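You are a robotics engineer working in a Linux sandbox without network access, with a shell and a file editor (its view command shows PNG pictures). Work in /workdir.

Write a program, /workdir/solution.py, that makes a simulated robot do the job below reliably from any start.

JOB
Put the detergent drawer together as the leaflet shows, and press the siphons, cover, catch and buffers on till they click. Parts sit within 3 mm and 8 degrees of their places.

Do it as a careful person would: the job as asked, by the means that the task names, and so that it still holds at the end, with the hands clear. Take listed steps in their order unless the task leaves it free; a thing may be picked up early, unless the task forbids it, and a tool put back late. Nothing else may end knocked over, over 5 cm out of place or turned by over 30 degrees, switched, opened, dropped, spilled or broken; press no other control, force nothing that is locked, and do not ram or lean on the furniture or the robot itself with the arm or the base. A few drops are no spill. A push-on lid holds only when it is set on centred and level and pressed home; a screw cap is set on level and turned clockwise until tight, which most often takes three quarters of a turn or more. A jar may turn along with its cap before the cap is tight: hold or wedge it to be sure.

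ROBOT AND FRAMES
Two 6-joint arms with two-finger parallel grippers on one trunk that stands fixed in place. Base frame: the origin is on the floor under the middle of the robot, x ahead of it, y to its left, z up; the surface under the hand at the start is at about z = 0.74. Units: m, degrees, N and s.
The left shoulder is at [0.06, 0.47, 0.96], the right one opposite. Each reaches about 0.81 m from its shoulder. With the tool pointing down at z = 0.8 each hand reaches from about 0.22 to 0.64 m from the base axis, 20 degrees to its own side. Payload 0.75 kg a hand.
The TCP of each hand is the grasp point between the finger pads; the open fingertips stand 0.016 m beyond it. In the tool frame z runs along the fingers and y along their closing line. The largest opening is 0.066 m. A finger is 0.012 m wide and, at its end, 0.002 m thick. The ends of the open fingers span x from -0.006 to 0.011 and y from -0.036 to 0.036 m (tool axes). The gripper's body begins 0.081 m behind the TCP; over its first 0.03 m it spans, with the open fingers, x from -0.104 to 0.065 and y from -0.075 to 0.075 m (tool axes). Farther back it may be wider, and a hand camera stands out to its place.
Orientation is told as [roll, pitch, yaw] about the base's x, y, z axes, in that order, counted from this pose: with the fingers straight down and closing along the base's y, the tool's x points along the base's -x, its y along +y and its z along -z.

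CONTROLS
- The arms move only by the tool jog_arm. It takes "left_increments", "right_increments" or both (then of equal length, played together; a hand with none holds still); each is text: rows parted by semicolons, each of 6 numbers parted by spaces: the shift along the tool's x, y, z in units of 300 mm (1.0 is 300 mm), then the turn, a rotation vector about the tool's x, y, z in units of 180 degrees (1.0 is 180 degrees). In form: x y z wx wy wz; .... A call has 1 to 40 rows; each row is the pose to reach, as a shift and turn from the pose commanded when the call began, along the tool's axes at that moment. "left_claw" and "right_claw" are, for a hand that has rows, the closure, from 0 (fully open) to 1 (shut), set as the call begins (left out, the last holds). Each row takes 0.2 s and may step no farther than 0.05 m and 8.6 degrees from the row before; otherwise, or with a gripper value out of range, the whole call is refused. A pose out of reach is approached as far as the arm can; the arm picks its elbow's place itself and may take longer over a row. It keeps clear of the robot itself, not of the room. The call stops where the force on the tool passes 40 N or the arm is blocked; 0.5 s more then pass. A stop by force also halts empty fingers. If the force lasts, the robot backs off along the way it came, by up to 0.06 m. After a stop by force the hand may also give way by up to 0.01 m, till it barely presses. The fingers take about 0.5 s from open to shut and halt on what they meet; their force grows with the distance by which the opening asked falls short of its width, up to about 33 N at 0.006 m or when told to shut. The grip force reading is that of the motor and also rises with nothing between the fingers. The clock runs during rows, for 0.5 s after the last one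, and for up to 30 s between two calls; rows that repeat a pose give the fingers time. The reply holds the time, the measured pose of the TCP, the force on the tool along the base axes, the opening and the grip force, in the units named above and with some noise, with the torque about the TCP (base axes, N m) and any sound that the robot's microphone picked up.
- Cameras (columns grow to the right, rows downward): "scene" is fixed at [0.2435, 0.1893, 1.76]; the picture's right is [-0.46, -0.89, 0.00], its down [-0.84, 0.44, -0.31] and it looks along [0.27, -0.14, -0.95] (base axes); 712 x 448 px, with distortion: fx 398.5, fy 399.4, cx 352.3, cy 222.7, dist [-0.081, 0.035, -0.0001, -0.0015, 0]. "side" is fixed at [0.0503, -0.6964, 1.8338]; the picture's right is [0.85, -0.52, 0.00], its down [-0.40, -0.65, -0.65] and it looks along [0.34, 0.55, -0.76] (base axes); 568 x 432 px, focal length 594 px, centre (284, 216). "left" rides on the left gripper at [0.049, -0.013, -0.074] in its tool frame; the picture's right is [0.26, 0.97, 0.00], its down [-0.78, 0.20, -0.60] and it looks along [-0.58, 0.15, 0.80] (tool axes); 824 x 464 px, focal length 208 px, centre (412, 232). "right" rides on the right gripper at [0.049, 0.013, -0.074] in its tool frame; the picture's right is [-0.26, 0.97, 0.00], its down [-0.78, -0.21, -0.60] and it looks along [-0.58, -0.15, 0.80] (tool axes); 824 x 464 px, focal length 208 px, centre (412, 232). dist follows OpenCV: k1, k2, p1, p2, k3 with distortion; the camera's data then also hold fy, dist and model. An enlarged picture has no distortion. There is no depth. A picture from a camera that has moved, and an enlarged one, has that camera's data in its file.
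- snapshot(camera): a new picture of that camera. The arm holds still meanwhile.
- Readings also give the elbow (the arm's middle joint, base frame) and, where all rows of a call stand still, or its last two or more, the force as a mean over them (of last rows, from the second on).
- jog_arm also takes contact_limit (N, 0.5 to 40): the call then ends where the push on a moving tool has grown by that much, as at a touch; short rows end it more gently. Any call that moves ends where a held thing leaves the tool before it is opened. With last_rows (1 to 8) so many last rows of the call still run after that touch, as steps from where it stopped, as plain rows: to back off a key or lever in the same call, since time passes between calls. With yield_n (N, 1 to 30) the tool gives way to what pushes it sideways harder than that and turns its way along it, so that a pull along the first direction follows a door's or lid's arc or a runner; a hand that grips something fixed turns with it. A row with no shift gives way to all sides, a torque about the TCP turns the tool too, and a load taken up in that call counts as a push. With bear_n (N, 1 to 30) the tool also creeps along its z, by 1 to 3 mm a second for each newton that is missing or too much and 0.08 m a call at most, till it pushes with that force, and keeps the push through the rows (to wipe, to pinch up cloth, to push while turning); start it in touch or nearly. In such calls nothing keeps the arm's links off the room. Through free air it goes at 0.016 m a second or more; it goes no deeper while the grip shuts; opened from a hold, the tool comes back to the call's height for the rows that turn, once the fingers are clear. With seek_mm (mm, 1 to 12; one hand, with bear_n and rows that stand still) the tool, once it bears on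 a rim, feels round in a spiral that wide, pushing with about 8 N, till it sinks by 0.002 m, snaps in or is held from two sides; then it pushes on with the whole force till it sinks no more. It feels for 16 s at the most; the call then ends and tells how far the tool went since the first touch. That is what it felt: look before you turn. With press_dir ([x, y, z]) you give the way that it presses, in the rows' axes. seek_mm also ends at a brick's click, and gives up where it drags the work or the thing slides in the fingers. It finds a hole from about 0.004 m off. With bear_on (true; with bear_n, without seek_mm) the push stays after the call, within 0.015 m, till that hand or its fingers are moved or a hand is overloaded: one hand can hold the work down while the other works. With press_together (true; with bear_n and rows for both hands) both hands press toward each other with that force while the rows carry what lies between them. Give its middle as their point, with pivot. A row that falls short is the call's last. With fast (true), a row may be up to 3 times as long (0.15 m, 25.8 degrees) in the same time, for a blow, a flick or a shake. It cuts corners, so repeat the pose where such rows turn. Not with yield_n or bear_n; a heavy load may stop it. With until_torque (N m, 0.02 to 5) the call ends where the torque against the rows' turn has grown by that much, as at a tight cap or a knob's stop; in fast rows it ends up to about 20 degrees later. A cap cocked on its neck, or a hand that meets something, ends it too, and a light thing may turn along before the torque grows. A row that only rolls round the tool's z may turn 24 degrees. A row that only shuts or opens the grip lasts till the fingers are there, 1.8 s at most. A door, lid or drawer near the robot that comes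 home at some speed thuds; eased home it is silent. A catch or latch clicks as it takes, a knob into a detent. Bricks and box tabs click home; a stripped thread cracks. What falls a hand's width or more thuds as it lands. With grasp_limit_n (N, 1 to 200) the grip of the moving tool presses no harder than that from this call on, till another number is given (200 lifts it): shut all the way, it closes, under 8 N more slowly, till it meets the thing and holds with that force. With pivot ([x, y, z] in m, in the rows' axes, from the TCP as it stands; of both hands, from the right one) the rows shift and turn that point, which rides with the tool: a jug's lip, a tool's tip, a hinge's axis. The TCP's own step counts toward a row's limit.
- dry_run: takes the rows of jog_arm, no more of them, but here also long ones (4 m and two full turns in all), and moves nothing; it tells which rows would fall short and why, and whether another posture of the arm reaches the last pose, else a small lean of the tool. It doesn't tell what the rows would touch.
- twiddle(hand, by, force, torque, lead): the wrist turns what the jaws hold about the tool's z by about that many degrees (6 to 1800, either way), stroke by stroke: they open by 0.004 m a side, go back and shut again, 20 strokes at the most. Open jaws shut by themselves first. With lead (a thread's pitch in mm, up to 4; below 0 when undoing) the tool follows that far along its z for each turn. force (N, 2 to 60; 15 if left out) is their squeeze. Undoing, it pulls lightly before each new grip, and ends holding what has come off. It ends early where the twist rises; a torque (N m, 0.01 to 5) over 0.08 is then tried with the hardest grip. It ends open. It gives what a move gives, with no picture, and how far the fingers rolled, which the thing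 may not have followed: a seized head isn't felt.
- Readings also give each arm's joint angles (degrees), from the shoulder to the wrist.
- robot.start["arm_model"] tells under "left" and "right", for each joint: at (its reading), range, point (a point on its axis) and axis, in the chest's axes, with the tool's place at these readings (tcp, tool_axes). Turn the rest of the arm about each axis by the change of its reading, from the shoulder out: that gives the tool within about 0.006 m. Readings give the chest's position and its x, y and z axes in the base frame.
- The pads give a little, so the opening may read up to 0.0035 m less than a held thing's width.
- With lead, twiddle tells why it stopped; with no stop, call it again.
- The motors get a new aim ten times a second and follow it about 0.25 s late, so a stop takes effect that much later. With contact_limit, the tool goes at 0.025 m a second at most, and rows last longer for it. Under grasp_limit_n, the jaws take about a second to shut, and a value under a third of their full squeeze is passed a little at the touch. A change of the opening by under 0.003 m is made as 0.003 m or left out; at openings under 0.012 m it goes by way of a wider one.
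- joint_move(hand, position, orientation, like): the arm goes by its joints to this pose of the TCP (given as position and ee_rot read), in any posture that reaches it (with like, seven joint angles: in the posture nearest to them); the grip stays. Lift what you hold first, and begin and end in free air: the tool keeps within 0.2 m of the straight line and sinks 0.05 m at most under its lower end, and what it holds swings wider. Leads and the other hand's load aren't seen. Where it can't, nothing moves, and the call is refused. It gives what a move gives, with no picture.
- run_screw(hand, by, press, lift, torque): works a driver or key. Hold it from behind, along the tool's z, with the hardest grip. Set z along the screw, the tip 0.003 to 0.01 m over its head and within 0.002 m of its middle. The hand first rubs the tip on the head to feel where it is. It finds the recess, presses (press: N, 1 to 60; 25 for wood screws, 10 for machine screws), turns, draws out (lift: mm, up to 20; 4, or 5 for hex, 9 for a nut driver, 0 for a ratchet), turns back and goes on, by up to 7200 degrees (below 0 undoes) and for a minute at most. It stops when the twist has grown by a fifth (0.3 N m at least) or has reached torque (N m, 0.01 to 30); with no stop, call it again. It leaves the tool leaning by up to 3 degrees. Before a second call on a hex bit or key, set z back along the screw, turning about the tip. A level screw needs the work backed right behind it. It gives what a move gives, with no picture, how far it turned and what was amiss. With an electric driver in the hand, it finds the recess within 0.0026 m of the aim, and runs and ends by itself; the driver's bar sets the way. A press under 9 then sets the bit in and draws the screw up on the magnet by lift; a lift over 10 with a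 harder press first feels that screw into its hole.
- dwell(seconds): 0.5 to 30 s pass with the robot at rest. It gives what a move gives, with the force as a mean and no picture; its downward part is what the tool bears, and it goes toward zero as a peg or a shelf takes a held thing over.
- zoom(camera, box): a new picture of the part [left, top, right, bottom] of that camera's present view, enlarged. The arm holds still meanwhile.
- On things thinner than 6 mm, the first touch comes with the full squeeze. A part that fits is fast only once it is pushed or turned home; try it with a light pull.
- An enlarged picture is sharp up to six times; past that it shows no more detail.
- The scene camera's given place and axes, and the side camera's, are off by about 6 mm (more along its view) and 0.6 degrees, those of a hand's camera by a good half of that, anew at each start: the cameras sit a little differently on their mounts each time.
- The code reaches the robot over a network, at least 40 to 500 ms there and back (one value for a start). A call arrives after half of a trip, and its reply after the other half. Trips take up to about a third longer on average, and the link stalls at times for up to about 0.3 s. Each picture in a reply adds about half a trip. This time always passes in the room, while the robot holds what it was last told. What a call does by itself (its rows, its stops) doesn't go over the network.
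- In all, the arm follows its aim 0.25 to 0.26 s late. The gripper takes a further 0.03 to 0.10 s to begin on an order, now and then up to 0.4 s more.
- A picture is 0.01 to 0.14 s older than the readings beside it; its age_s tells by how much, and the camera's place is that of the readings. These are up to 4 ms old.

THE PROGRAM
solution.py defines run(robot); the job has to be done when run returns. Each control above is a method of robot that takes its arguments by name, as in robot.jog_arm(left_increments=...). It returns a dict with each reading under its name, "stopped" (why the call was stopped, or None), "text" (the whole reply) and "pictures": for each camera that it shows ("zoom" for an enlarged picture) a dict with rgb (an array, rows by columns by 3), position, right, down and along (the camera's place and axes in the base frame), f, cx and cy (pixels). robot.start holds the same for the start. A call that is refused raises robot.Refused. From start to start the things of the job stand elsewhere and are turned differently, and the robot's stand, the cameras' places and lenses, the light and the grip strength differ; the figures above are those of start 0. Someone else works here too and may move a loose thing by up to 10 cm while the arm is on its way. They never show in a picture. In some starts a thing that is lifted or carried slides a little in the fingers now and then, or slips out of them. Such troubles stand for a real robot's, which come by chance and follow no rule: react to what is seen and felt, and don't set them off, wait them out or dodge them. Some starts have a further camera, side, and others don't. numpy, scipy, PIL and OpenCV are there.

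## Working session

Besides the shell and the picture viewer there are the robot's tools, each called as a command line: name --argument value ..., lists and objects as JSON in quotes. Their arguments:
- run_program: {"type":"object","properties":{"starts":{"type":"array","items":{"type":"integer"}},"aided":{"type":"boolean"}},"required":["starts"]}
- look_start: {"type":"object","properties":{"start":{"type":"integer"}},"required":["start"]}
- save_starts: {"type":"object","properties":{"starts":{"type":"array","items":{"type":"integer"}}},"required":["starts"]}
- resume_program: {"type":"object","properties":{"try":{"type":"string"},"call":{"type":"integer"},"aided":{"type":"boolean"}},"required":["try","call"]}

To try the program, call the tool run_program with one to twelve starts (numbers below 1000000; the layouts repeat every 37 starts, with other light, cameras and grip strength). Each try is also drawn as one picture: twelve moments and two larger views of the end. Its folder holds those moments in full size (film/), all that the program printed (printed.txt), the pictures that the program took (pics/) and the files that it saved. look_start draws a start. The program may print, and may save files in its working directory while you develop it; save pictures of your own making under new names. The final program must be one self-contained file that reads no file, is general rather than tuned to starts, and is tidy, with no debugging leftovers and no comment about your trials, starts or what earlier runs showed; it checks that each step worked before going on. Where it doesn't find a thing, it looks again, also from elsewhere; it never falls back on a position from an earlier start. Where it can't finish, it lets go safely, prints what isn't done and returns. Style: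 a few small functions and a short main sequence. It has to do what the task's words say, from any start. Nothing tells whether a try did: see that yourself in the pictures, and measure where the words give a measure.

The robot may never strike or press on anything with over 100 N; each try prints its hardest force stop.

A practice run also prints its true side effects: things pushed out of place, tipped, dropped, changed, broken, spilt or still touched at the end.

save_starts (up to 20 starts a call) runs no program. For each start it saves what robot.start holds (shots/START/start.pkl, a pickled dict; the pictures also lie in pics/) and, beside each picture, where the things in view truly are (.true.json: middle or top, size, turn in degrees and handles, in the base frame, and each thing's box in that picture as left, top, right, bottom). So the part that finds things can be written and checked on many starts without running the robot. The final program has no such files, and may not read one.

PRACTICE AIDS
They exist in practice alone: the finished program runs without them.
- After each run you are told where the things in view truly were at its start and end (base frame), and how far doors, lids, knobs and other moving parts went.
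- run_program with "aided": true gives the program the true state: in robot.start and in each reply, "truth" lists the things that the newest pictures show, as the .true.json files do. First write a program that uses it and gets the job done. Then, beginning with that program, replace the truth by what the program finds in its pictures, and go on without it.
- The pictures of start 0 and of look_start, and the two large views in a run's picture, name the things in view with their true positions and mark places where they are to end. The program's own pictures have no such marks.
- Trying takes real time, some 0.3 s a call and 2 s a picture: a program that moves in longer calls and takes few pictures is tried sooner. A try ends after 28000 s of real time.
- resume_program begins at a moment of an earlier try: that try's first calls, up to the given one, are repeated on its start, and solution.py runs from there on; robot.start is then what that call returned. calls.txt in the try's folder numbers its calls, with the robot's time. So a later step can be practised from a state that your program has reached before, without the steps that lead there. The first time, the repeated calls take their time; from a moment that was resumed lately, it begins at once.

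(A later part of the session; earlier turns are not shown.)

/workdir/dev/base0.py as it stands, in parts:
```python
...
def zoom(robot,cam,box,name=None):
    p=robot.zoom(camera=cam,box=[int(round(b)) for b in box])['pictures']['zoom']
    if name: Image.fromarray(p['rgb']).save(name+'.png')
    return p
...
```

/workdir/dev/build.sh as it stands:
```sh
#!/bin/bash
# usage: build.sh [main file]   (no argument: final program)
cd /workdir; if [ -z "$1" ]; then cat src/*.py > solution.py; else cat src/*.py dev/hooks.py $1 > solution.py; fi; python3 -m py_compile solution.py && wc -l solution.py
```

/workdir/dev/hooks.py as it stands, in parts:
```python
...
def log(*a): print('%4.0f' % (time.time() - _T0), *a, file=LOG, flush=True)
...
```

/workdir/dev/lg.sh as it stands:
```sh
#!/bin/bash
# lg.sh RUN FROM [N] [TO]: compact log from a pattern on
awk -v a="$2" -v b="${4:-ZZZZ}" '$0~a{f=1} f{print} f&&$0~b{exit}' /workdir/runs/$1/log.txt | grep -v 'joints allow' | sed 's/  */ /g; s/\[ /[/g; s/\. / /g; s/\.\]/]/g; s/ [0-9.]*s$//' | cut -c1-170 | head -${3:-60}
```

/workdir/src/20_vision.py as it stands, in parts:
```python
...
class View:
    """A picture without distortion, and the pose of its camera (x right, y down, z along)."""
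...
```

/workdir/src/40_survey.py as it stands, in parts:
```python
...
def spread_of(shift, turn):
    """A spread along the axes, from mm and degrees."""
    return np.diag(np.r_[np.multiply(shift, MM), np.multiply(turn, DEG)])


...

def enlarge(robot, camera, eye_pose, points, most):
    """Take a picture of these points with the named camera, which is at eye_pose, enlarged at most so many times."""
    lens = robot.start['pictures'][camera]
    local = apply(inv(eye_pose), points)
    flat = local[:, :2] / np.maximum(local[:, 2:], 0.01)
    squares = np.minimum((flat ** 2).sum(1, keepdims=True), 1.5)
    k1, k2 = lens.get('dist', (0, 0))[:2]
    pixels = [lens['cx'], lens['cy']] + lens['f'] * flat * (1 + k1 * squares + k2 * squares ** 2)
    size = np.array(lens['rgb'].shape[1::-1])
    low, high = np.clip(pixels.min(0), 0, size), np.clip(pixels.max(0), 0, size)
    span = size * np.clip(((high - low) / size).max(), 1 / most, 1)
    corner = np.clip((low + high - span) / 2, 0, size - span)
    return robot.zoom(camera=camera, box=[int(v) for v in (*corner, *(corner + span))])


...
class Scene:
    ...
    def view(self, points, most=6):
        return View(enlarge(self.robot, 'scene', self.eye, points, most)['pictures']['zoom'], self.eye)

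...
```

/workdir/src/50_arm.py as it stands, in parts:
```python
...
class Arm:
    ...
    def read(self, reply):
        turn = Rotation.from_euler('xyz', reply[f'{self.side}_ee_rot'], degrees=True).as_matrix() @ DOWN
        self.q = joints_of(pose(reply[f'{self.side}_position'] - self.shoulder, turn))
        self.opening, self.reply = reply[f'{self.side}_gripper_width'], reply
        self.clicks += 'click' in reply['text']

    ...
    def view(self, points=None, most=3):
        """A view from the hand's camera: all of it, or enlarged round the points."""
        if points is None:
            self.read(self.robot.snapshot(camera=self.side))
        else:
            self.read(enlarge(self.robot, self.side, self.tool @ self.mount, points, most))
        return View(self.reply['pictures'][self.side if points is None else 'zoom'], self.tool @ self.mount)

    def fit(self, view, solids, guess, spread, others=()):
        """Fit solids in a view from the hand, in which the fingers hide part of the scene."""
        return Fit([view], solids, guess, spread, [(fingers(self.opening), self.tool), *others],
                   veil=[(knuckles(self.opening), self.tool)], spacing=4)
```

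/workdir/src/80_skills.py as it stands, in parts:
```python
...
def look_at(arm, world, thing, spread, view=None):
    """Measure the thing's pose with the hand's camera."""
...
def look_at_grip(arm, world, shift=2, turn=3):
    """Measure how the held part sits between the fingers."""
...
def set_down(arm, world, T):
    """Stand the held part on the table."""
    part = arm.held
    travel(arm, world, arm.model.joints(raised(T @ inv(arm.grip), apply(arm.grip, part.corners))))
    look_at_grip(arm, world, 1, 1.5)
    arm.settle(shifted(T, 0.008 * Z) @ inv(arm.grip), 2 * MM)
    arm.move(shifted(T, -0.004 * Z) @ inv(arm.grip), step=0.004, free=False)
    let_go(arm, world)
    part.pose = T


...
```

run_program --starts '[3,4,0,1]'

```text
start 3: the program crashed; ended at 16 s after 22 calls; force stops 0; side effects: none; picture: runs/024_start3/film.png
truly, at the start (base frame, m): long divider middle [0.541, 0.298, 0.768], turned -8.0 degrees; long divider middle [0.535, 0.251, 0.768], turned -8.0 degrees; liquid gate middle [0.641, -0.191, 0.776], turned -94.0 degrees; prewash baffle middle [0.689, -0.195, 0.776], turned -94.0 degrees; powder sieve middle [0.641, -0.336, 0.771], turned -112.0 degrees; drawer front middle [0.612, 0.414, 0.77], turned -81.0 degrees; blue siphon middle [0.556, -0.182, 0.76], turned -110.0 degrees; pink siphon middle [0.593, -0.233, 0.76], turned -76.0 degrees; softener cover middle [0.557, -0.312, 0.749], turned -84.0 degrees; rubber buffer middle [0.462, -0.192, 0.748], turned -105.0 degrees; rubber buffer middle [0.458, -0.273, 0.748], turned -128.0 degrees; release catch middle [0.484, -0.319, 0.749], turned -68.0 degrees; detergent drawer middle [0.55, 0.018, 0.773], turned -90.0 degrees; divider holder middle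 [0.538, 0.277, 0.748], turned -98.0 degrees
truly, at the end (base frame, m): long divider middle [0.541, 0.298, 0.768], turned -8.0 degrees; long divider middle [0.535, 0.251, 0.768], turned -8.0 degrees; liquid gate middle [0.641, -0.191, 0.776], turned -94.0 degrees; prewash baffle middle [0.689, -0.195, 0.776], turned -94.0 degrees; powder sieve middle [0.641, -0.336, 0.771], turned -112.0 degrees; drawer front middle [0.612, 0.414, 0.77], turned -81.0 degrees; blue siphon middle [0.556, -0.182, 0.76], turned -110.0 degrees; pink siphon middle [0.593, -0.233, 0.76], turned -76.0 degrees; softener cover middle [0.557, -0.312, 0.749], turned -84.0 degrees; rubber buffer middle [0.462, -0.192, 0.748], turned -105.0 degrees; rubber buffer middle [0.458, -0.273, 0.748], turned -128.0 degrees; release catch middle [0.484, -0.319, 0.749], turned -68.0 degrees
missing []
Traceback (most recent call last):
  File "solution.py", line 1333, in run
    for a in arms: calibrate(a, world)
                   ~~~~~~~~~^^^^^^^^^^
  File "solution.py", line 1026, in calibrate
    find_mount(arm)
    ~~~~~~~~~~^^^^^
  File "solution.py", line 979, in find_mount
    view = arm.view(apply(arm.tool, np.concatenate([s.corners for s in shape])))
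  File "solution.py", line 826, in view
    self.read(enlarge(self.robot, self.side, self.tool @ self.mount, points, most))
    ~~~~~~~~~^^^^^^^^^^^^^^^^^^^^^^^^^^^^^^^^^^^^^^^^^^^^^^^^^^^^^^^^^^^^^^^^^^^^^^
  File "solution.py", line 753, in read
    turn = Rotation.from_euler('xyz', reply[f'{self.side}_ee_rot'], degrees=True).as_matrix() @ DOWN
                                      ~~~~~^^^^^^^^^^^^^^^^^^^^^^^
KeyError: 'left_ee_rot'

start 4: the program crashed; ended at 16 s after 25 calls; force stops 0; side effects: none; picture: runs/024_start4/film.png
truly, at the start (base frame, m): long divider middle [0.507, 0.186, 0.768], turned 12.0 degrees; long divider middle [0.517, 0.139, 0.768], turned 12.0 degrees; liquid gate middle [0.683, -0.29, 0.776], turned -57.0 degrees; prewash baffle middle [0.723, -0.264, 0.776], turned -57.0 degrees; powder sieve middle [0.685, -0.394, 0.771], turned -56.0 degrees; drawer front middle [0.466, 0.298, 0.77], turned -68.0 degrees; blue siphon middle [0.558, -0.293, 0.76], turned -81.0 degrees; pink siphon middle [0.445, -0.36, 0.76], turned -113.0 degrees; softener cover middle [0.605, -0.353, 0.749], turned -89.0 degrees; rubber buffer middle [0.386, -0.262, 0.748], turned -120.0 degrees; rubber buffer middle [0.532, -0.339, 0.748], turned -112.0 degrees; release catch middle [0.43, -0.407, 0.749], turned -101.0 degrees; divider holder middle [0.512, 0.165, 0.748], turned -78.0 degrees; detergent drawer middle [0.55, -0.082, 0.773], turned -90.0 degrees; gate holder middle [0.703, -0.277, 0.748], turned -57.0 degrees
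truly, at the end (base frame, m): long divider middle [0.507, 0.186, 0.768], turned 12.0 degrees; long divider middle [0.517, 0.139, 0.768], turned 12.0 degrees; liquid gate middle [0.683, -0.29, 0.776], turned -57.0 degrees; prewash baffle middle [0.723, -0.264, 0.776], turned -57.0 degrees; powder sieve middle [0.685, -0.394, 0.771], turned -56.0 degrees; drawer front middle [0.466, 0.298, 0.77], turned -68.0 degrees; blue siphon middle [0.558, -0.293, 0.76], turned -81.0 degrees; pink siphon middle [0.445, -0.36, 0.76], turned -113.0 degrees; softener cover middle [0.605, -0.353, 0.749], turned -89.0 degrees; rubber buffer middle [0.386, -0.262, 0.748], turned -120.0 degrees; rubber buffer middle [0.532, -0.339, 0.748], turned -112.0 degrees; release catch middle [0.43, -0.407, 0.749], turned -101.0 degrees
missing []
Traceback (most recent call last):
  File "solution.py", line 1333, in run
    for a in arms: calibrate(a, world)
                   ~~~~~~~~~^^^^^^^^^^
  File "solution.py", line 1026, in calibrate
    find_mount(arm)
    ~~~~~~~~~~^^^^^
  File "solution.py", line 979, in find_mount
    view = arm.view(apply(arm.tool, np.concatenate([s.corners for s in shape])))
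  File "solution.py", line 826, in view
    self.read(enlarge(self.robot, self.side, self.tool @ self.mount, points, most))
    ~~~~~~~~~^^^^^^^^^^^^^^^^^^^^^^^^^^^^^^^^^^^^^^^^^^^^^^^^^^^^^^^^^^^^^^^^^^^^^^
  File "solution.py", line 753, in read
    turn = Rotation.from_euler('xyz', reply[f'{self.side}_ee_rot'], degrees=True).as_matrix() @ DOWN
                                      ~~~~~^^^^^^^^^^^^^^^^^^^^^^^
KeyError: 'left_ee_rot'

start 0: the program crashed; ended at 16 s after 22 calls; force stops 0; side effects: none; picture: runs/024_start0/film.png
truly, at the start (base frame, m): long divider middle [0.498, 0.311, 0.768], turned 2.0 degrees; long divider middle [0.5, 0.263, 0.768], turned 2.0 degrees; liquid gate middle [0.67, -0.213, 0.776], turned -85.0 degrees; prewash baffle middle [0.718, -0.208, 0.776], turned -85.0 degrees; powder sieve middle [0.634, -0.297, 0.771], turned -103.0 degrees; drawer front middle [0.596, 0.38, 0.77], turned -91.0 degrees; blue siphon middle [0.567, -0.186, 0.76], turned -105.0 degrees; pink siphon middle [0.53, -0.186, 0.76], turned -81.0 degrees; softener cover middle [0.551, -0.31, 0.749], turned -112.0 degrees; rubber buffer middle [0.416, -0.087, 0.748], turned -101.0 degrees; rubber buffer middle [0.483, -0.246, 0.748], turned -79.0 degrees; release catch middle [0.423, -0.254, 0.749], turned -89.0 degrees; divider holder middle [0.499, 0.289, 0.748], turned -88.0 degrees; detergent drawer middle [0.55, 0.018, 0.773], turned -90.0 degrees; gate holder middle [0.694, -0.211, 0.748], turned -85.0 degrees
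truly, at the end (base frame, m): long divider middle [0.498, 0.311, 0.768], turned 2.0 degrees; long divider middle [0.5, 0.263, 0.768], turned 2.0 degrees; liquid gate middle [0.67, -0.213, 0.776], turned -85.0 degrees; prewash baffle middle [0.718, -0.208, 0.776], turned -85.0 degrees; powder sieve middle [0.634, -0.297, 0.771], turned -103.0 degrees; drawer front middle [0.596, 0.38, 0.77], turned -91.0 degrees; blue siphon middle [0.567, -0.186, 0.76], turned -105.0 degrees; pink siphon middle [0.53, -0.186, 0.76], turned -81.0 degrees; softener cover middle [0.551, -0.31, 0.749], turned -112.0 degrees; rubber buffer middle [0.416, -0.087, 0.748], turned -101.0 degrees; rubber buffer middle [0.483, -0.246, 0.748], turned -79.0 degrees; release catch middle [0.423, -0.254, 0.749], turned -89.0 degrees
missing []
Traceback (most recent call last):
  File "solution.py", line 1333, in run
    for a in arms: calibrate(a, world)
                   ~~~~~~~~~^^^^^^^^^^
  File "solution.py", line 1026, in calibrate
    find_mount(arm)
    ~~~~~~~~~~^^^^^
  File "solution.py", line 979, in find_mount
    view = arm.view(apply(arm.tool, np.concatenate([s.corners for s in shape])))
  File "solution.py", line 826, in view
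    self.read(enlarge(self.robot, self.side, self.tool @ self.mount, points, most))
    ~~~~~~~~~^^^^^^^^^^^^^^^^^^^^^^^^^^^^^^^^^^^^^^^^^^^^^^^^^^^^^^^^^^^^^^^^^^^^^^
  File "solution.py", line 753, in read
    turn = Rotation.from_euler('xyz', reply[f'{self.side}_ee_rot'], degrees=True).as_matrix() @ DOWN
                                      ~~~~~^^^^^^^^^^^^^^^^^^^^^^^
KeyError: 'left_ee_rot'

start 1: the program crashed; ended at 16 s after 22 calls; force stops 0; side effects: none; picture: runs/024_start1/film.png
truly, at the start (base frame, m): long divider middle [0.529, 0.188, 0.768], turned 3.0 degrees; long divider middle [0.532, 0.14, 0.768], turned 3.0 degrees; liquid gate middle [0.675, -0.268, 0.776], turned -110.0 degrees; prewash baffle middle [0.72, -0.285, 0.776], turned -110.0 degrees; powder sieve middle [0.75, -0.383, 0.771], turned -96.0 degrees; drawer front middle [0.652, 0.301, 0.77], turned -97.0 degrees; blue siphon middle [0.526, -0.273, 0.76], turned -96.0 degrees; pink siphon middle [0.532, -0.314, 0.76], turned -59.0 degrees; softener cover middle [0.571, -0.405, 0.749], turned -76.0 degrees; rubber buffer middle [0.399, -0.246, 0.748], turned -63.0 degrees; rubber buffer middle [0.389, -0.316, 0.748], turned -121.0 degrees; release catch middle [0.478, -0.402, 0.749], turned -88.0 degrees; detergent drawer middle [0.55, -0.082, 0.773], turned -90.0 degrees; divider holder middle [0.531, 0.166, 0.748], turned -87.0 degrees; gate holder middle [0.697, -0.276, 0.748], turned -110.0 degrees
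truly, at the end (base frame, m): long divider middle [0.529, 0.188, 0.768], turned 3.0 degrees; long divider middle [0.532, 0.14, 0.768], turned 3.0 degrees; liquid gate middle [0.675, -0.268, 0.776], turned -110.0 degrees; prewash baffle middle [0.72, -0.285, 0.776], turned -110.0 degrees; powder sieve middle [0.75, -0.383, 0.771], turned -96.0 degrees; drawer front middle [0.652, 0.301, 0.77], turned -97.0 degrees; blue siphon middle [0.526, -0.273, 0.76], turned -96.0 degrees; pink siphon middle [0.532, -0.314, 0.76], turned -59.0 degrees; softener cover middle [0.571, -0.405, 0.749], turned -76.0 degrees; rubber buffer middle [0.399, -0.246, 0.748], turned -63.0 degrees; rubber buffer middle [0.389, -0.316, 0.748], turned -121.0 degrees; release catch middle [0.478, -0.402, 0.749], turned -88.0 degrees
missing []
Traceback (most recent call last):
  File "solution.py", line 1333, in run
    for a in arms: calibrate(a, world)
                   ~~~~~~~~~^^^^^^^^^^
  File "solution.py", line 1026, in calibrate
    find_mount(arm)
    ~~~~~~~~~~^^^^^
  File "solution.py", line 979, in find_mount
    view = arm.view(apply(arm.tool, np.concatenate([s.corners for s in shape])))
  File "solution.py", line 826, in view
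    self.read(enlarge(self.robot, self.side, self.tool @ self.mount, points, most))
    ~~~~~~~~~^^^^^^^^^^^^^^^^^^^^^^^^^^^^^^^^^^^^^^^^^^^^^^^^^^^^^^^^^^^^^^^^^^^^^^
  File "solution.py", line 753, in read
    turn = Rotation.from_euler('xyz', reply[f'{self.side}_ee_rot'], degrees=True).as_matrix() @ DOWN
                                      ~~~~~^^^^^^^^^^^^^^^^^^^^^^^
KeyError: 'left_ee_rot'
```

```bash
cd /workdir; python3 - <<'EOF'
p='src/50_arm.py'; s=open(p).read()
a=s.index("        if points is None:\n            self.read"); b=s.index("    def fit(self")
s=s[:a]+'''        eye = self.tool @ self.mount
        if points is None:
            return View(self.robot.snapshot(camera=self.side)['pictures'][self.side], eye)
        return enlarged(self.robot, self.side, eye, points, most)

'''+s[b:]
open(p,'w').write(s)
p='src/40_survey.py'; s=open(p).read()
s=s.replace('''def enlarge(robot, camera, eye_pose, points, most):
    """Take a picture of these points with the named camera, which is at eye_pose, enlarged at most so many times."""''','''def enlarged(robot, camera, eye_pose, points, most):
    """A view of these points by the named camera, which is at eye_pose, enlarged at most so many times."""''')
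s=s.replace("return robot.zoom(camera=camera, box=[int(v) for v in (*corner, *(corner + span))])","return View(robot.zoom(camera=camera, box=[int(v) for v in (*corner, *(corner + span))])['pictures']['zoom'], eye_pose)")
s=s.replace("return View(enlarge(self.robot, 'scene', self.eye, points, most)['pictures']['zoom'], self.eye)","return enlarged(self.robot, 'scene', self.eye, points, most)")
open(p,'w').write(s)
p='src/80_skills.py'; s=open(p).read()
s=s.replace('''        look_at_grip(arm, world, 1, 1.5)
        look_at(arm, world, drawer, spread_of((2, 2, 1.5), (0.5, 0.5, 0.7)), arm.view())
''','''        view = arm.view()
        look_at_grip(arm, world, 1, 1.5)
        look_at(arm, world, drawer, spread_of((2, 2, 1.5), (0.5, 0.5, 0.7)), view)
''')
open(p,'w').write(s)
EOF
dev/build.sh dev/m2.py
```

```text
1350 solution.py
```

run_program --starts '[3,4]'

```text
start 3: the program ran to its end; ended at 205 s after 115 calls; force stops 0; side effects: sd divider0 is still touched; picture: runs/025_start3/film.png
truly, at the start (base frame, m): long divider middle [0.541, 0.298, 0.768], turned -8.0 degrees; long divider middle [0.535, 0.251, 0.768], turned -8.0 degrees; liquid gate middle [0.641, -0.191, 0.776], turned -94.0 degrees; prewash baffle middle [0.689, -0.195, 0.776], turned -94.0 degrees; powder sieve middle [0.641, -0.336, 0.771], turned -112.0 degrees; drawer front middle [0.612, 0.414, 0.77], turned -81.0 degrees; blue siphon middle [0.556, -0.182, 0.76], turned -110.0 degrees; pink siphon middle [0.593, -0.233, 0.76], turned -76.0 degrees; softener cover middle [0.557, -0.312, 0.749], turned -84.0 degrees; rubber buffer middle [0.462, -0.192, 0.748], turned -105.0 degrees; rubber buffer middle [0.458, -0.273, 0.748], turned -128.0 degrees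; release catch middle [0.484, -0.319, 0.749], turned -68.0 degrees; detergent drawer middle [0.55, 0.018, 0.773], turned -90.0 degrees; divider holder middle [0.538, 0.277, 0.748], turned -98.0 degrees
truly, at the end (base frame, m): long divider middle [0.397, 0.03, 0.792], turned -88.0 degrees; long divider middle [0.44, 0.022, 0.77], turned 91.0 degrees; liquid gate middle [0.641, -0.191, 0.776], turned -94.0 degrees; prewash baffle middle [0.689, -0.195, 0.776], turned -94.0 degrees; powder sieve middle [0.641, -0.336, 0.771], turned -112.0 degrees; drawer front middle [0.612, 0.414, 0.77], turned -81.0 degrees; blue siphon middle [0.556, -0.182, 0.76], turned -110.0 degrees; pink siphon middle [0.593, -0.233, 0.76], turned -76.0 degrees; softener cover middle [0.557, -0.312, 0.749], turned -84.0 degrees; rubber buffer middle [0.462, -0.192, 0.748], turned -105.0 degrees; rubber buffer middle [0.458, -0.273, 0.748], turned -128.0 degrees; release catch middle [0.484, -0.319, 0.749], turned -68.0 degrees; detergent drawer middle [0.417, 0.021, 0.772], turned -89.0 degrees; divider holder middle [0.538, 0.277, 0.748], turned -98.0 degrees; gate holder middle [0.665, -0.193, 0.748], turned -94.0 degrees; leaflet middle [0.817, 0.13, 0.873], turned -93.0 degrees
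missing []
TROUBLE the near divider does not go down
real 196 ['far divider']

start 4: the program ran to its end; ended at 401 s after 240 calls; force stops 1, the hardest at 42 N; side effects: sd siphon pink is still touched; picture: runs/025_start4/film.png
truly, at the start (base frame, m): long divider middle [0.507, 0.186, 0.768], turned 12.0 degrees; long divider middle [0.517, 0.139, 0.768], turned 12.0 degrees; liquid gate middle [0.683, -0.29, 0.776], turned -57.0 degrees; prewash baffle middle [0.723, -0.264, 0.776], turned -57.0 degrees; powder sieve middle [0.685, -0.394, 0.771], turned -56.0 degrees; drawer front middle [0.466, 0.298, 0.77], turned -68.0 degrees; blue siphon middle [0.558, -0.293, 0.76], turned -81.0 degrees; pink siphon middle [0.445, -0.36, 0.76], turned -113.0 degrees; softener cover middle [0.605, -0.353, 0.749], turned -89.0 degrees; rubber buffer middle [0.386, -0.262, 0.748], turned -120.0 degrees; rubber buffer middle [0.532, -0.339, 0.748], turned -112.0 degrees; release catch middle [0.43, -0.407, 0.749], turned -101.0 degrees; divider holder middle [0.512, 0.165, 0.748], turned -78.0 degrees; detergent drawer middle [0.55, -0.082, 0.773], turned -90.0 degrees; gate holder middle [0.703, -0.277, 0.748], turned -57.0 degrees
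truly, at the end (base frame, m): long divider middle [0.432, -0.083, 0.769], turned 89.0 degrees; long divider middle [0.387, -0.082, 0.768], turned -91.0 degrees; liquid gate middle [0.364, -0.101, 0.776], turned -2.0 degrees; prewash baffle middle [0.455, -0.063, 0.778], turned -1.0 degrees; powder sieve middle [0.685, -0.394, 0.771], turned -56.0 degrees; drawer front middle [0.466, 0.298, 0.77], turned -68.0 degrees; blue siphon middle [0.558, -0.293, 0.76], turned -81.0 degrees; pink siphon middle [0.411, -0.02, 0.767], turned -106.0 degrees; softener cover middle [0.605, -0.353, 0.749], turned -89.0 degrees; rubber buffer middle [0.386, -0.262, 0.748], turned -120.0 degrees; rubber buffer middle [0.532, -0.339, 0.748], turned -112.0 degrees; release catch middle [0.43, -0.407, 0.749], turned -101.0 degrees; detergent drawer middle [0.41, -0.083, 0.772], turned -91.0 degrees; divider holder middle [0.512, 0.166, 0.748], turned -77.0 degrees; gate holder middle [0.701, -0.278, 0.748], turned -57.0 degrees; leaflet middle [0.824, 0.005, 0.873], turned -92.0 degrees
missing []
TROUBLE the right arm stopped: stopped in row 3 (right hand): the force on the tool passed its limit at 42 N (the readings are from after the stop); the commanded pose is now the measured one
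real 463 ['far divider', 'near divider', 'green gate', 'yellow baffle', 'pink siphon']
```

```bash
cd /workdir; dev/lg.sh 025_start3 "PLAN near" 30; echo; dev/lg.sh 025_start4 "CHECKPOINT drag" 300 | grep -v "move\|fit.*fit" ; dev/lg.sh 025_start4 "PLAN pink" 300 | tail -32
```

```text
 164 PLAN near divider left cost 0.2 lean 0 [2.5 0 46 ] 0.004
 168 move l 22 q [-20 39 74 1 66 -11] err [0.9 -0.4 -0.5] dq [-0.03 0.16 -0.18 0.06 -0.1 -0.05] 
 169 fit 66 fit s0.74 n201 [1.4 0.7 2.9] [-0.2 -0 -0 ]
 169 fit 67 fit s0.74 n186 [3.2 -0.6 1 ] [-0 0 0]
 170 move l 3 q [-20 42 74 1 63 -10] err [-1.2 0.6 0.5] dq [0.04 -0.15 0.19 -0.06 0.19 0.05] 
 171 move l 2 q [-20 44 75 1 61 -10] err [0.7 0.2 0.8] dq [0.04 0.05 -0.26 -0 0.24 0.01] 
 174 move l 5 q [-20 42 74 1 63 -10] err [-0.1 -0.3 -1.5] dq [-0.02 0.28 -0.22 -0.05 0.13 -0.07] F [3.0, -0.8, -7.5]
 176 move l 5 q [-20 38 71 1 71 -10] err [-0.7 0.2 -1.9] dq [0.01 -0.03 0.44 -0.04 -0.42 0.1 ] 
 177 fit 68 fit s0.75 n134 [0.1 -0.2 -0.2] [0.2 -0.2 0.1]
 181 move l 19 q [-54 47 54 3 77 36] err [1.3 -0 0.3] dq [0.1 0.24 -0.51 0.03 0.3 0.14] 
 182 fit 69 fit s0.78 n219 [-1.1 -1.1 -0.2] [0.1 0.3 -0 ]
 183 fit 70 fit s0.78 n221 [-0 0 0] [0 0.1 0 ]
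 184 move l 2 q [-54 48 55 2 75 36] err [0.1 -0.5 -0.5] dq [-0.02 -0.07 0.23 -0.01 -0.39 -0.03] 
 186 fit 71 fit s0.37 n37 [0.1 -0.2 -0.4] [-0.3 -0.1 -0.1]
 186 fit 72 fit s0.73 n229 [-0 0.1 0.2] [-0.1 0 0 ]
 186 fit 73 fit s0.73 n226 [-0 -0 0] [0 0 -0]
 188 move l 1 q [-54 49 55 2 75 36] err [-0.1 -0.3 -0.1] dq [-0.01 -0.01 0.04 -0.04 -0.08 0.06] 
 189 move l 2 q [-54 50 56 2 73 36] err [0.1 -0.4 1.3] dq [-0.07 0.05 -0.35 0.17 0.35 0.15] F [-4.0, 5.1, 6.2]
 189 tap [0.3 0.24 -5.67 0.11 0.13 -0.26]
 190 fit 74 fit s0.39 n40 [-0.4 0.2 0.5] [1.2 0.3 -0.6]
 190 ends -7.753087461591028 -2.6296631990450416
 193 move l 7 q [-54 53 57 3 69 36] err [4.1 -2.4 24.8] dq [0.15 -2.04 -0.96 0.12 1.82 -0.36] F [-5.2, 5.7, 30.2]
 193 lowered [3.21 5.21 22.9 0.56 0.42 -0.29]
 196 fit 75 fit s0.36 n39 [0.2 2.9 0.4] [3.8 -0.2 -1.1]
 196 final 15.517813280805907 31.68640904184824
 196 Traceback (most recent call last):
 File "solution.py", line 1346, in run
 assemble(arms, world, part); checkpoint(part.name, robot, world, scene, arms)
 ~~~~~~~~^^^^^^^^^^^^^^^^^^^
 File "solution.py", line 1269, in assemble

 124 CHECKPOINT drag call 75
 161 tap [-0.02 -1.49 -10.27 0.01 0.08 -0.14]
 162 ends -10.599432390976611 -10.044992472621493
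 165 lowered [0.72 -0.92 1.82 0.19 -0.42 -0.26]
 167 final 0.7650538836029671 1.8148554422385585
 171 PLAN far divider right cost 1.7 lean 0 [-2.5 0 46 ] 0.004
 208 tap [-0.29 0.34 -7.43 0.01 0.08 -0.08]
 209 ends -8.2447128834 -7.251955755268165
 212 lowered [0.3 -0.22 0.41 0.05 -0.27 -0.12]
 215 final 1.3290958421299228 1.5780397643669766
 220 CHECKPOINT far divider call 126
 220 PLAN near divider left cost 2.9 lean -12 [-39.22 0 46.34] 0.004
 257 tap [-0.13 -0.29 -4.58 0.22 -0.21 -0.05]
 258 ends -5.080337720579115 -4.369891153085836
 261 lowered [-0.06 -0.12 0.85 0.6 -0.34 0.01]
 264 final -0.7174211762985047 1.8035667432761189
 273 CHECKPOINT near divider call 152
 273 PLAN green gate right cost 3.4 lean -20 [-0 0.39 66.87] 0.02
 321 tap [0.39 -1.13 -7.45 -0.06 0.1 -0.11]
 322 ends -7.622079387408623 -7.483821738574606
 326 lowered [-0.98 -1.33 -0.81 -0.17 0.31 -0.25]
 329 final -2.186963343371091 -1.708705093787376
 334 CHECKPOINT green gate call 180
 334 PLAN yellow baffle right cost 5.9 lean -36 [-0 2.68 66.44] 0.02
 374 tap [0.65 -0.08 -6.38 0.09 0.16 0.23]
 375 ends -6.428308158196554 -6.328010176312328
 382 lowered [-0.19 -0.81 -0.59 -0.31 0.01 0.45]
 386 final -1.931773268891736 -1.8508636077949099
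 394 CHECKPOINT yellow baffle call 204
 395 PLAN pink siphon right cost 0.1 lean 0 [0 2.5 43 ] 0.016
 430 tap [0.56 0.03 -8.16 0.23 -0.09 -0.33]
 431 ends -7.8593275286025674 -7.5766247753468985
 434 lowered [1.08 -0.45 10.23 0.8 -0.23 -0.58]
 435 final 9.07358271626935 9.750689900941076
 450 push 6 0 [2.0, 2.7, 13.6] [409.61 -17.81 788.94]
 452 push 10 0 [-3.4, -3.8, 16.7] [409.12 -18.67 788.53]
 455 push 14 0 [4.7, 7.5, 20.6] [409.12 -18.73 788.52]
 456 TEXT ['heard: snap']
 456 push 18 0 [10.9, 14.1, 23.8] [409.55 -18.77 787.8 ]
 459 push 22 0 [12.4, 17.7, 28.0] [409.59 -18.78 787.7 ]
 461 push 26 0 [0.5, 0.9, 29.6] [409.45 -18.97 787.7 ]
 463 STOPPED stopped in row 3 (right hand): the force on the tool passed its limit at 42 N (the readings are from after the stop); the commanded pose is now the measured 
 463 TEXT ['stops so far: 1, the hardest at 42 N', 'stopped in row 3 (right hand): the force on the tool passed its limit at 42 N (the readings are from after the stop); 
 463 Traceback (most recent call last):
 File "solution.py", line 1346, in run
 assemble(arms, world, part); checkpoint(part.name, robot, world, scene, arms)
 ~~~~~~~~^^^^^^^^^^^^^^^^^^^
 File "solution.py", line 1269, in assemble
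 install(plan.arm, world, inv(world.drawer.pose) @ plan.end)
 ~~~~~~~^^^^^^^^^^^^^^^^^^^^^^^^^^^^^^^^^^^^^^^^^^^^^^^^^^^^
 File "solution.py", line 1244, in install
 press(arm, world, part)
 ~~~~~^^^^^^^^^^^^^^^^^^
 File "solution.py", line 1221, in press
 push_home(arm, world, tip)
 ~~~~~~~~~^^^^^^^^^^^^^^^^^
 File "solution.py", line 1208, in push_home
 arm.push(point, -force * world.drawer.pose[:3, 2])
 ~~~~~~~~^^^^^^^^^^^^^^^^^^^^^^^^^^^^^^^^^^^^^^^^^^
 File "solution.py", line 812, in push
 self.play([(self.aim + aim) / 2, aim, aim])
 ~~~~~~~~~^^^^^^^^^^^^^^^^^^^^^^^^^^^^^^^^^^
 File "solution.py", line 775, in play
 raise Trouble(f'the {self.side} arm stopped: {self.reply["stopped"]}')
<run_path>.Trouble: the right arm stopped: stopped in row 3 (right hand): the force on the tool passed its limit at 42 N (the readings are from after the stop); the comma

 450 push 6 0 [2.0, 2.7, 13.6] [409.61 -17.81 788.94]
 452 push 10 0 [-3.4, -3.8, 16.7] [409.12 -18.67 788.53]
 455 push 14 0 [4.7, 7.5, 20.6] [409.12 -18.73 788.52]
 456 TEXT ['heard: snap']
 456 push 18 0 [10.9, 14.1, 23.8] [409.55 -18.77 787.8 ]
 459 push 22 0 [12.4, 17.7, 28.0] [409.59 -18.78 787.7 ]
 461 push 26 0 [0.5, 0.9, 29.6] [409.45 -18.97 787.7 ]
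 463 STOPPED stopped in row 3 (right hand): the force on the tool passed its limit at 42 N (the readings are from after the stop); the commanded pose is now the measured 
 463 TEXT ['stops so far: 1, the hardest at 42 N', 'stopped in row 3 (right hand): the force on the tool passed its limit at 42 N (the readings are from after the stop); 
 463 Traceback (most recent call last):
 File "solution.py", line 1346, in run
 assemble(arms, world, part); checkpoint(part.name, robot, world, scene, arms)
 ~~~~~~~~^^^^^^^^^^^^^^^^^^^
 File "solution.py", line 1269, in assemble
 install(plan.arm, world, inv(world.drawer.pose) @ plan.end)
 ~~~~~~~^^^^^^^^^^^^^^^^^^^^^^^^^^^^^^^^^^^^^^^^^^^^^^^^^^^^
 File "solution.py", line 1244, in install
 press(arm, world, part)
 ~~~~~^^^^^^^^^^^^^^^^^^
 File "solution.py", line 1221, in press
 push_home(arm, world, tip)
 ~~~~~~~~~^^^^^^^^^^^^^^^^^
 File "solution.py", line 1208, in push_home
 arm.push(point, -force * world.drawer.pose[:3, 2])
 ~~~~~~~~^^^^^^^^^^^^^^^^^^^^^^^^^^^^^^^^^^^^^^^^^^
 File "solution.py", line 812, in push
 self.play([(self.aim + aim) / 2, aim, aim])
 ~~~~~~~~~^^^^^^^^^^^^^^^^^^^^^^^^^^^^^^^^^^
 File "solution.py", line 775, in play
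 raise Trouble(f'the {self.side} arm stopped: {self.reply["stopped"]}')
<run_path>.Trouble: the right arm stopped: stopped in row 3 (right hand): the force on the tool passed its limit at 42 N (the readings are from after the stop); the comma
```

```bash
cd /workdir; python3 -c "
import cv2,numpy as np
ims=[cv2.imread('runs/025_start3/f%03d_0.jpg'%k) for k in (68,71,73,75)]
cv2.imwrite('/tmp/a.png',np.vstack([np.hstack(ims[:2]),np.hstack(ims[2:])]))"
```

```text
(no output)
```

View /tmp/a.png

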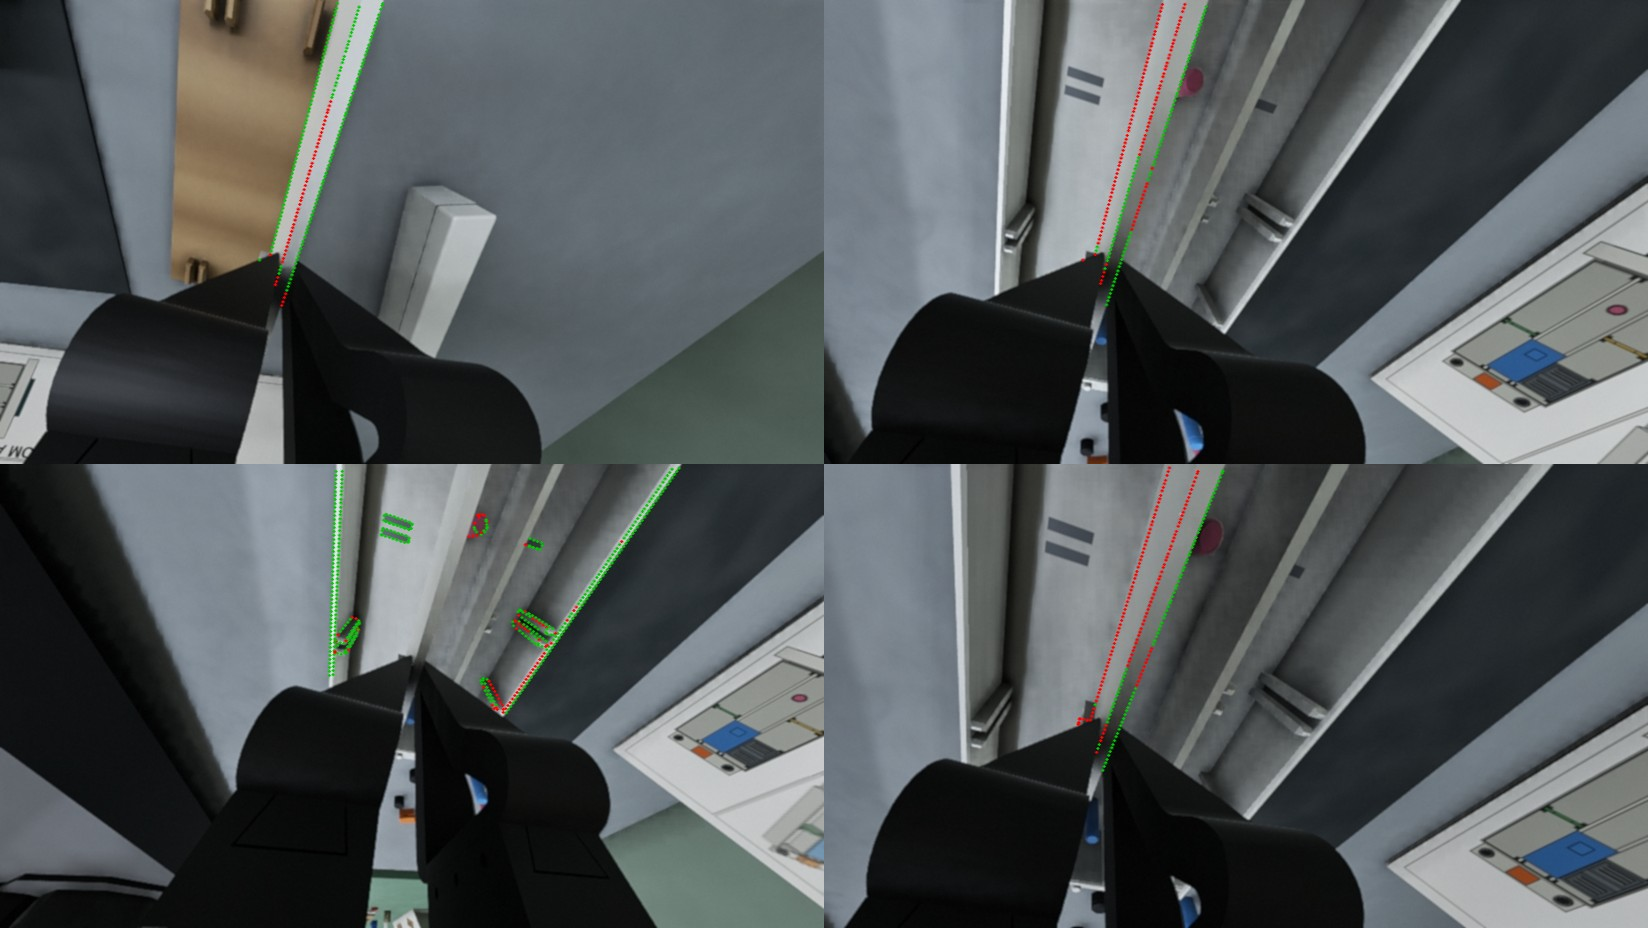

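```bash
cd /workdir
dev/lg.sh 025_start4 "PLAN green" 100 "PLAN pink" | grep fit | cut -c1-90 | head -24; grep CHECKP runs/025_start3/log.txt runs/025_start4/log.txt; python3 -c "
import cv2,numpy as np,re
L=open('runs/025_start4/log.txt').read()
def first(p,k): return int(re.findall(r'fit (\d+)',L.split(p)[1])[k])
ims=[cv2.imread('runs/025_start3/f067_0.jpg')]+[cv2.imread('runs/025_start4/f%03d_0.jpg'%first(p,k)) for p,k in (('PLAN yellow',1),('PLAN yellow',7),('PLAN pink',7))]
cv2.imwrite('/tmp/a.png',cv2.resize(np.vstack([np.hstack(ims[:2]),np.hstack(ims[2:])]),None,fx=.85,fy=.85,interpolation=cv2.INTER_AREA))"
```

```text
 291 fit 88 fit s0.57 n61 [1.5 0.6 -0.3] [0.2 -0.5 -0.2]
 291 fit 89 fit s0.58 n55 [0 0 0] [0 -0.1 0 ]
 306 fit 90 fit s0.52 n93 [0.2 0.3 1.1] [-1.7 3.3 0.4]
 313 fit 91 fit s0.68 n172 [-0.6 1.2 0.8] [-0.2 -0.1 -0.2]
 313 fit 92 fit s0.69 n174 [0 0.1 0.1] [0.1 -0 0 ]
 317 fit 93 fit s0.58 n149 [-0 -0 0.2] [0.3 0 0 ]
 317 fit 94 fit s0.67 n200 [0.3 -0.3 -0.4] [-0 -0.1 -0.1]
 317 fit 95 fit s0.68 n202 [0 -0 -0] [0 -0 0]
 322 fit 96 fit s0.57 n140 [0.1 0.1 -0.1] [0 -0.1 -0.1]
 329 fit 97 fit s0.62 n69 [0.5 1.3 -1 ] [-0.1 -0.3 -0.6]
 340 fit 98 fit s0.62 n81 [1.7 0.7 -0.1] [0.3 -0.6 0.2]
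 340 fit 99 fit s0.62 n82 [-0 0 0.1] [0.1 -0.1 0 ]
 352 fit 100 fit s0.39 n99 [-0.4 -0.7 -0.9] [-0.3 0.3 0.2]
 361 fit 101 fit s0.67 n168 [-0.4 0.1 0 ] [-0.4 0.3 0.1]
 361 fit 102 fit s0.66 n166 [-0 0 0] [-0.1 0 -0 ]
 366 fit 103 fit s0.47 n148 [-0.1 -0.5 0.5] [0.6 0.1 0.1]
 366 fit 104 fit s0.69 n168 [0.4 -0.1 -0.1] [0.2 -0.3 -0 ]
 366 fit 105 fit s0.69 n168 [0 0 0] [0 -0.1 0 ]
 375 fit 106 fit s0.44 n122 [-0 0.3 -0 ] [0.3 0 0.2]
 386 fit 107 fit s0.44 n67 [-0.1 1.3 -0.9] [-0.6 0.2 -0.4]
runs/025_start3/log.txt:  99 CHECKPOINT cal call 56
runs/025_start3/log.txt: 126 CHECKPOINT drag call 72
runs/025_start3/log.txt: 164 CHECKPOINT far divider call 95
runs/025_start4/log.txt:  99 CHECKPOINT cal call 59
runs/025_start4/log.txt: 124 CHECKPOINT drag call 75
runs/025_start4/log.txt: 220 CHECKPOINT far divider call 126
runs/025_start4/log.txt: 273 CHECKPOINT near divider call 152
runs/025_start4/log.txt: 334 CHECKPOINT green gate call 180
runs/025_start4/log.txt: 394 CHECKPOINT yellow baffle call 204
```

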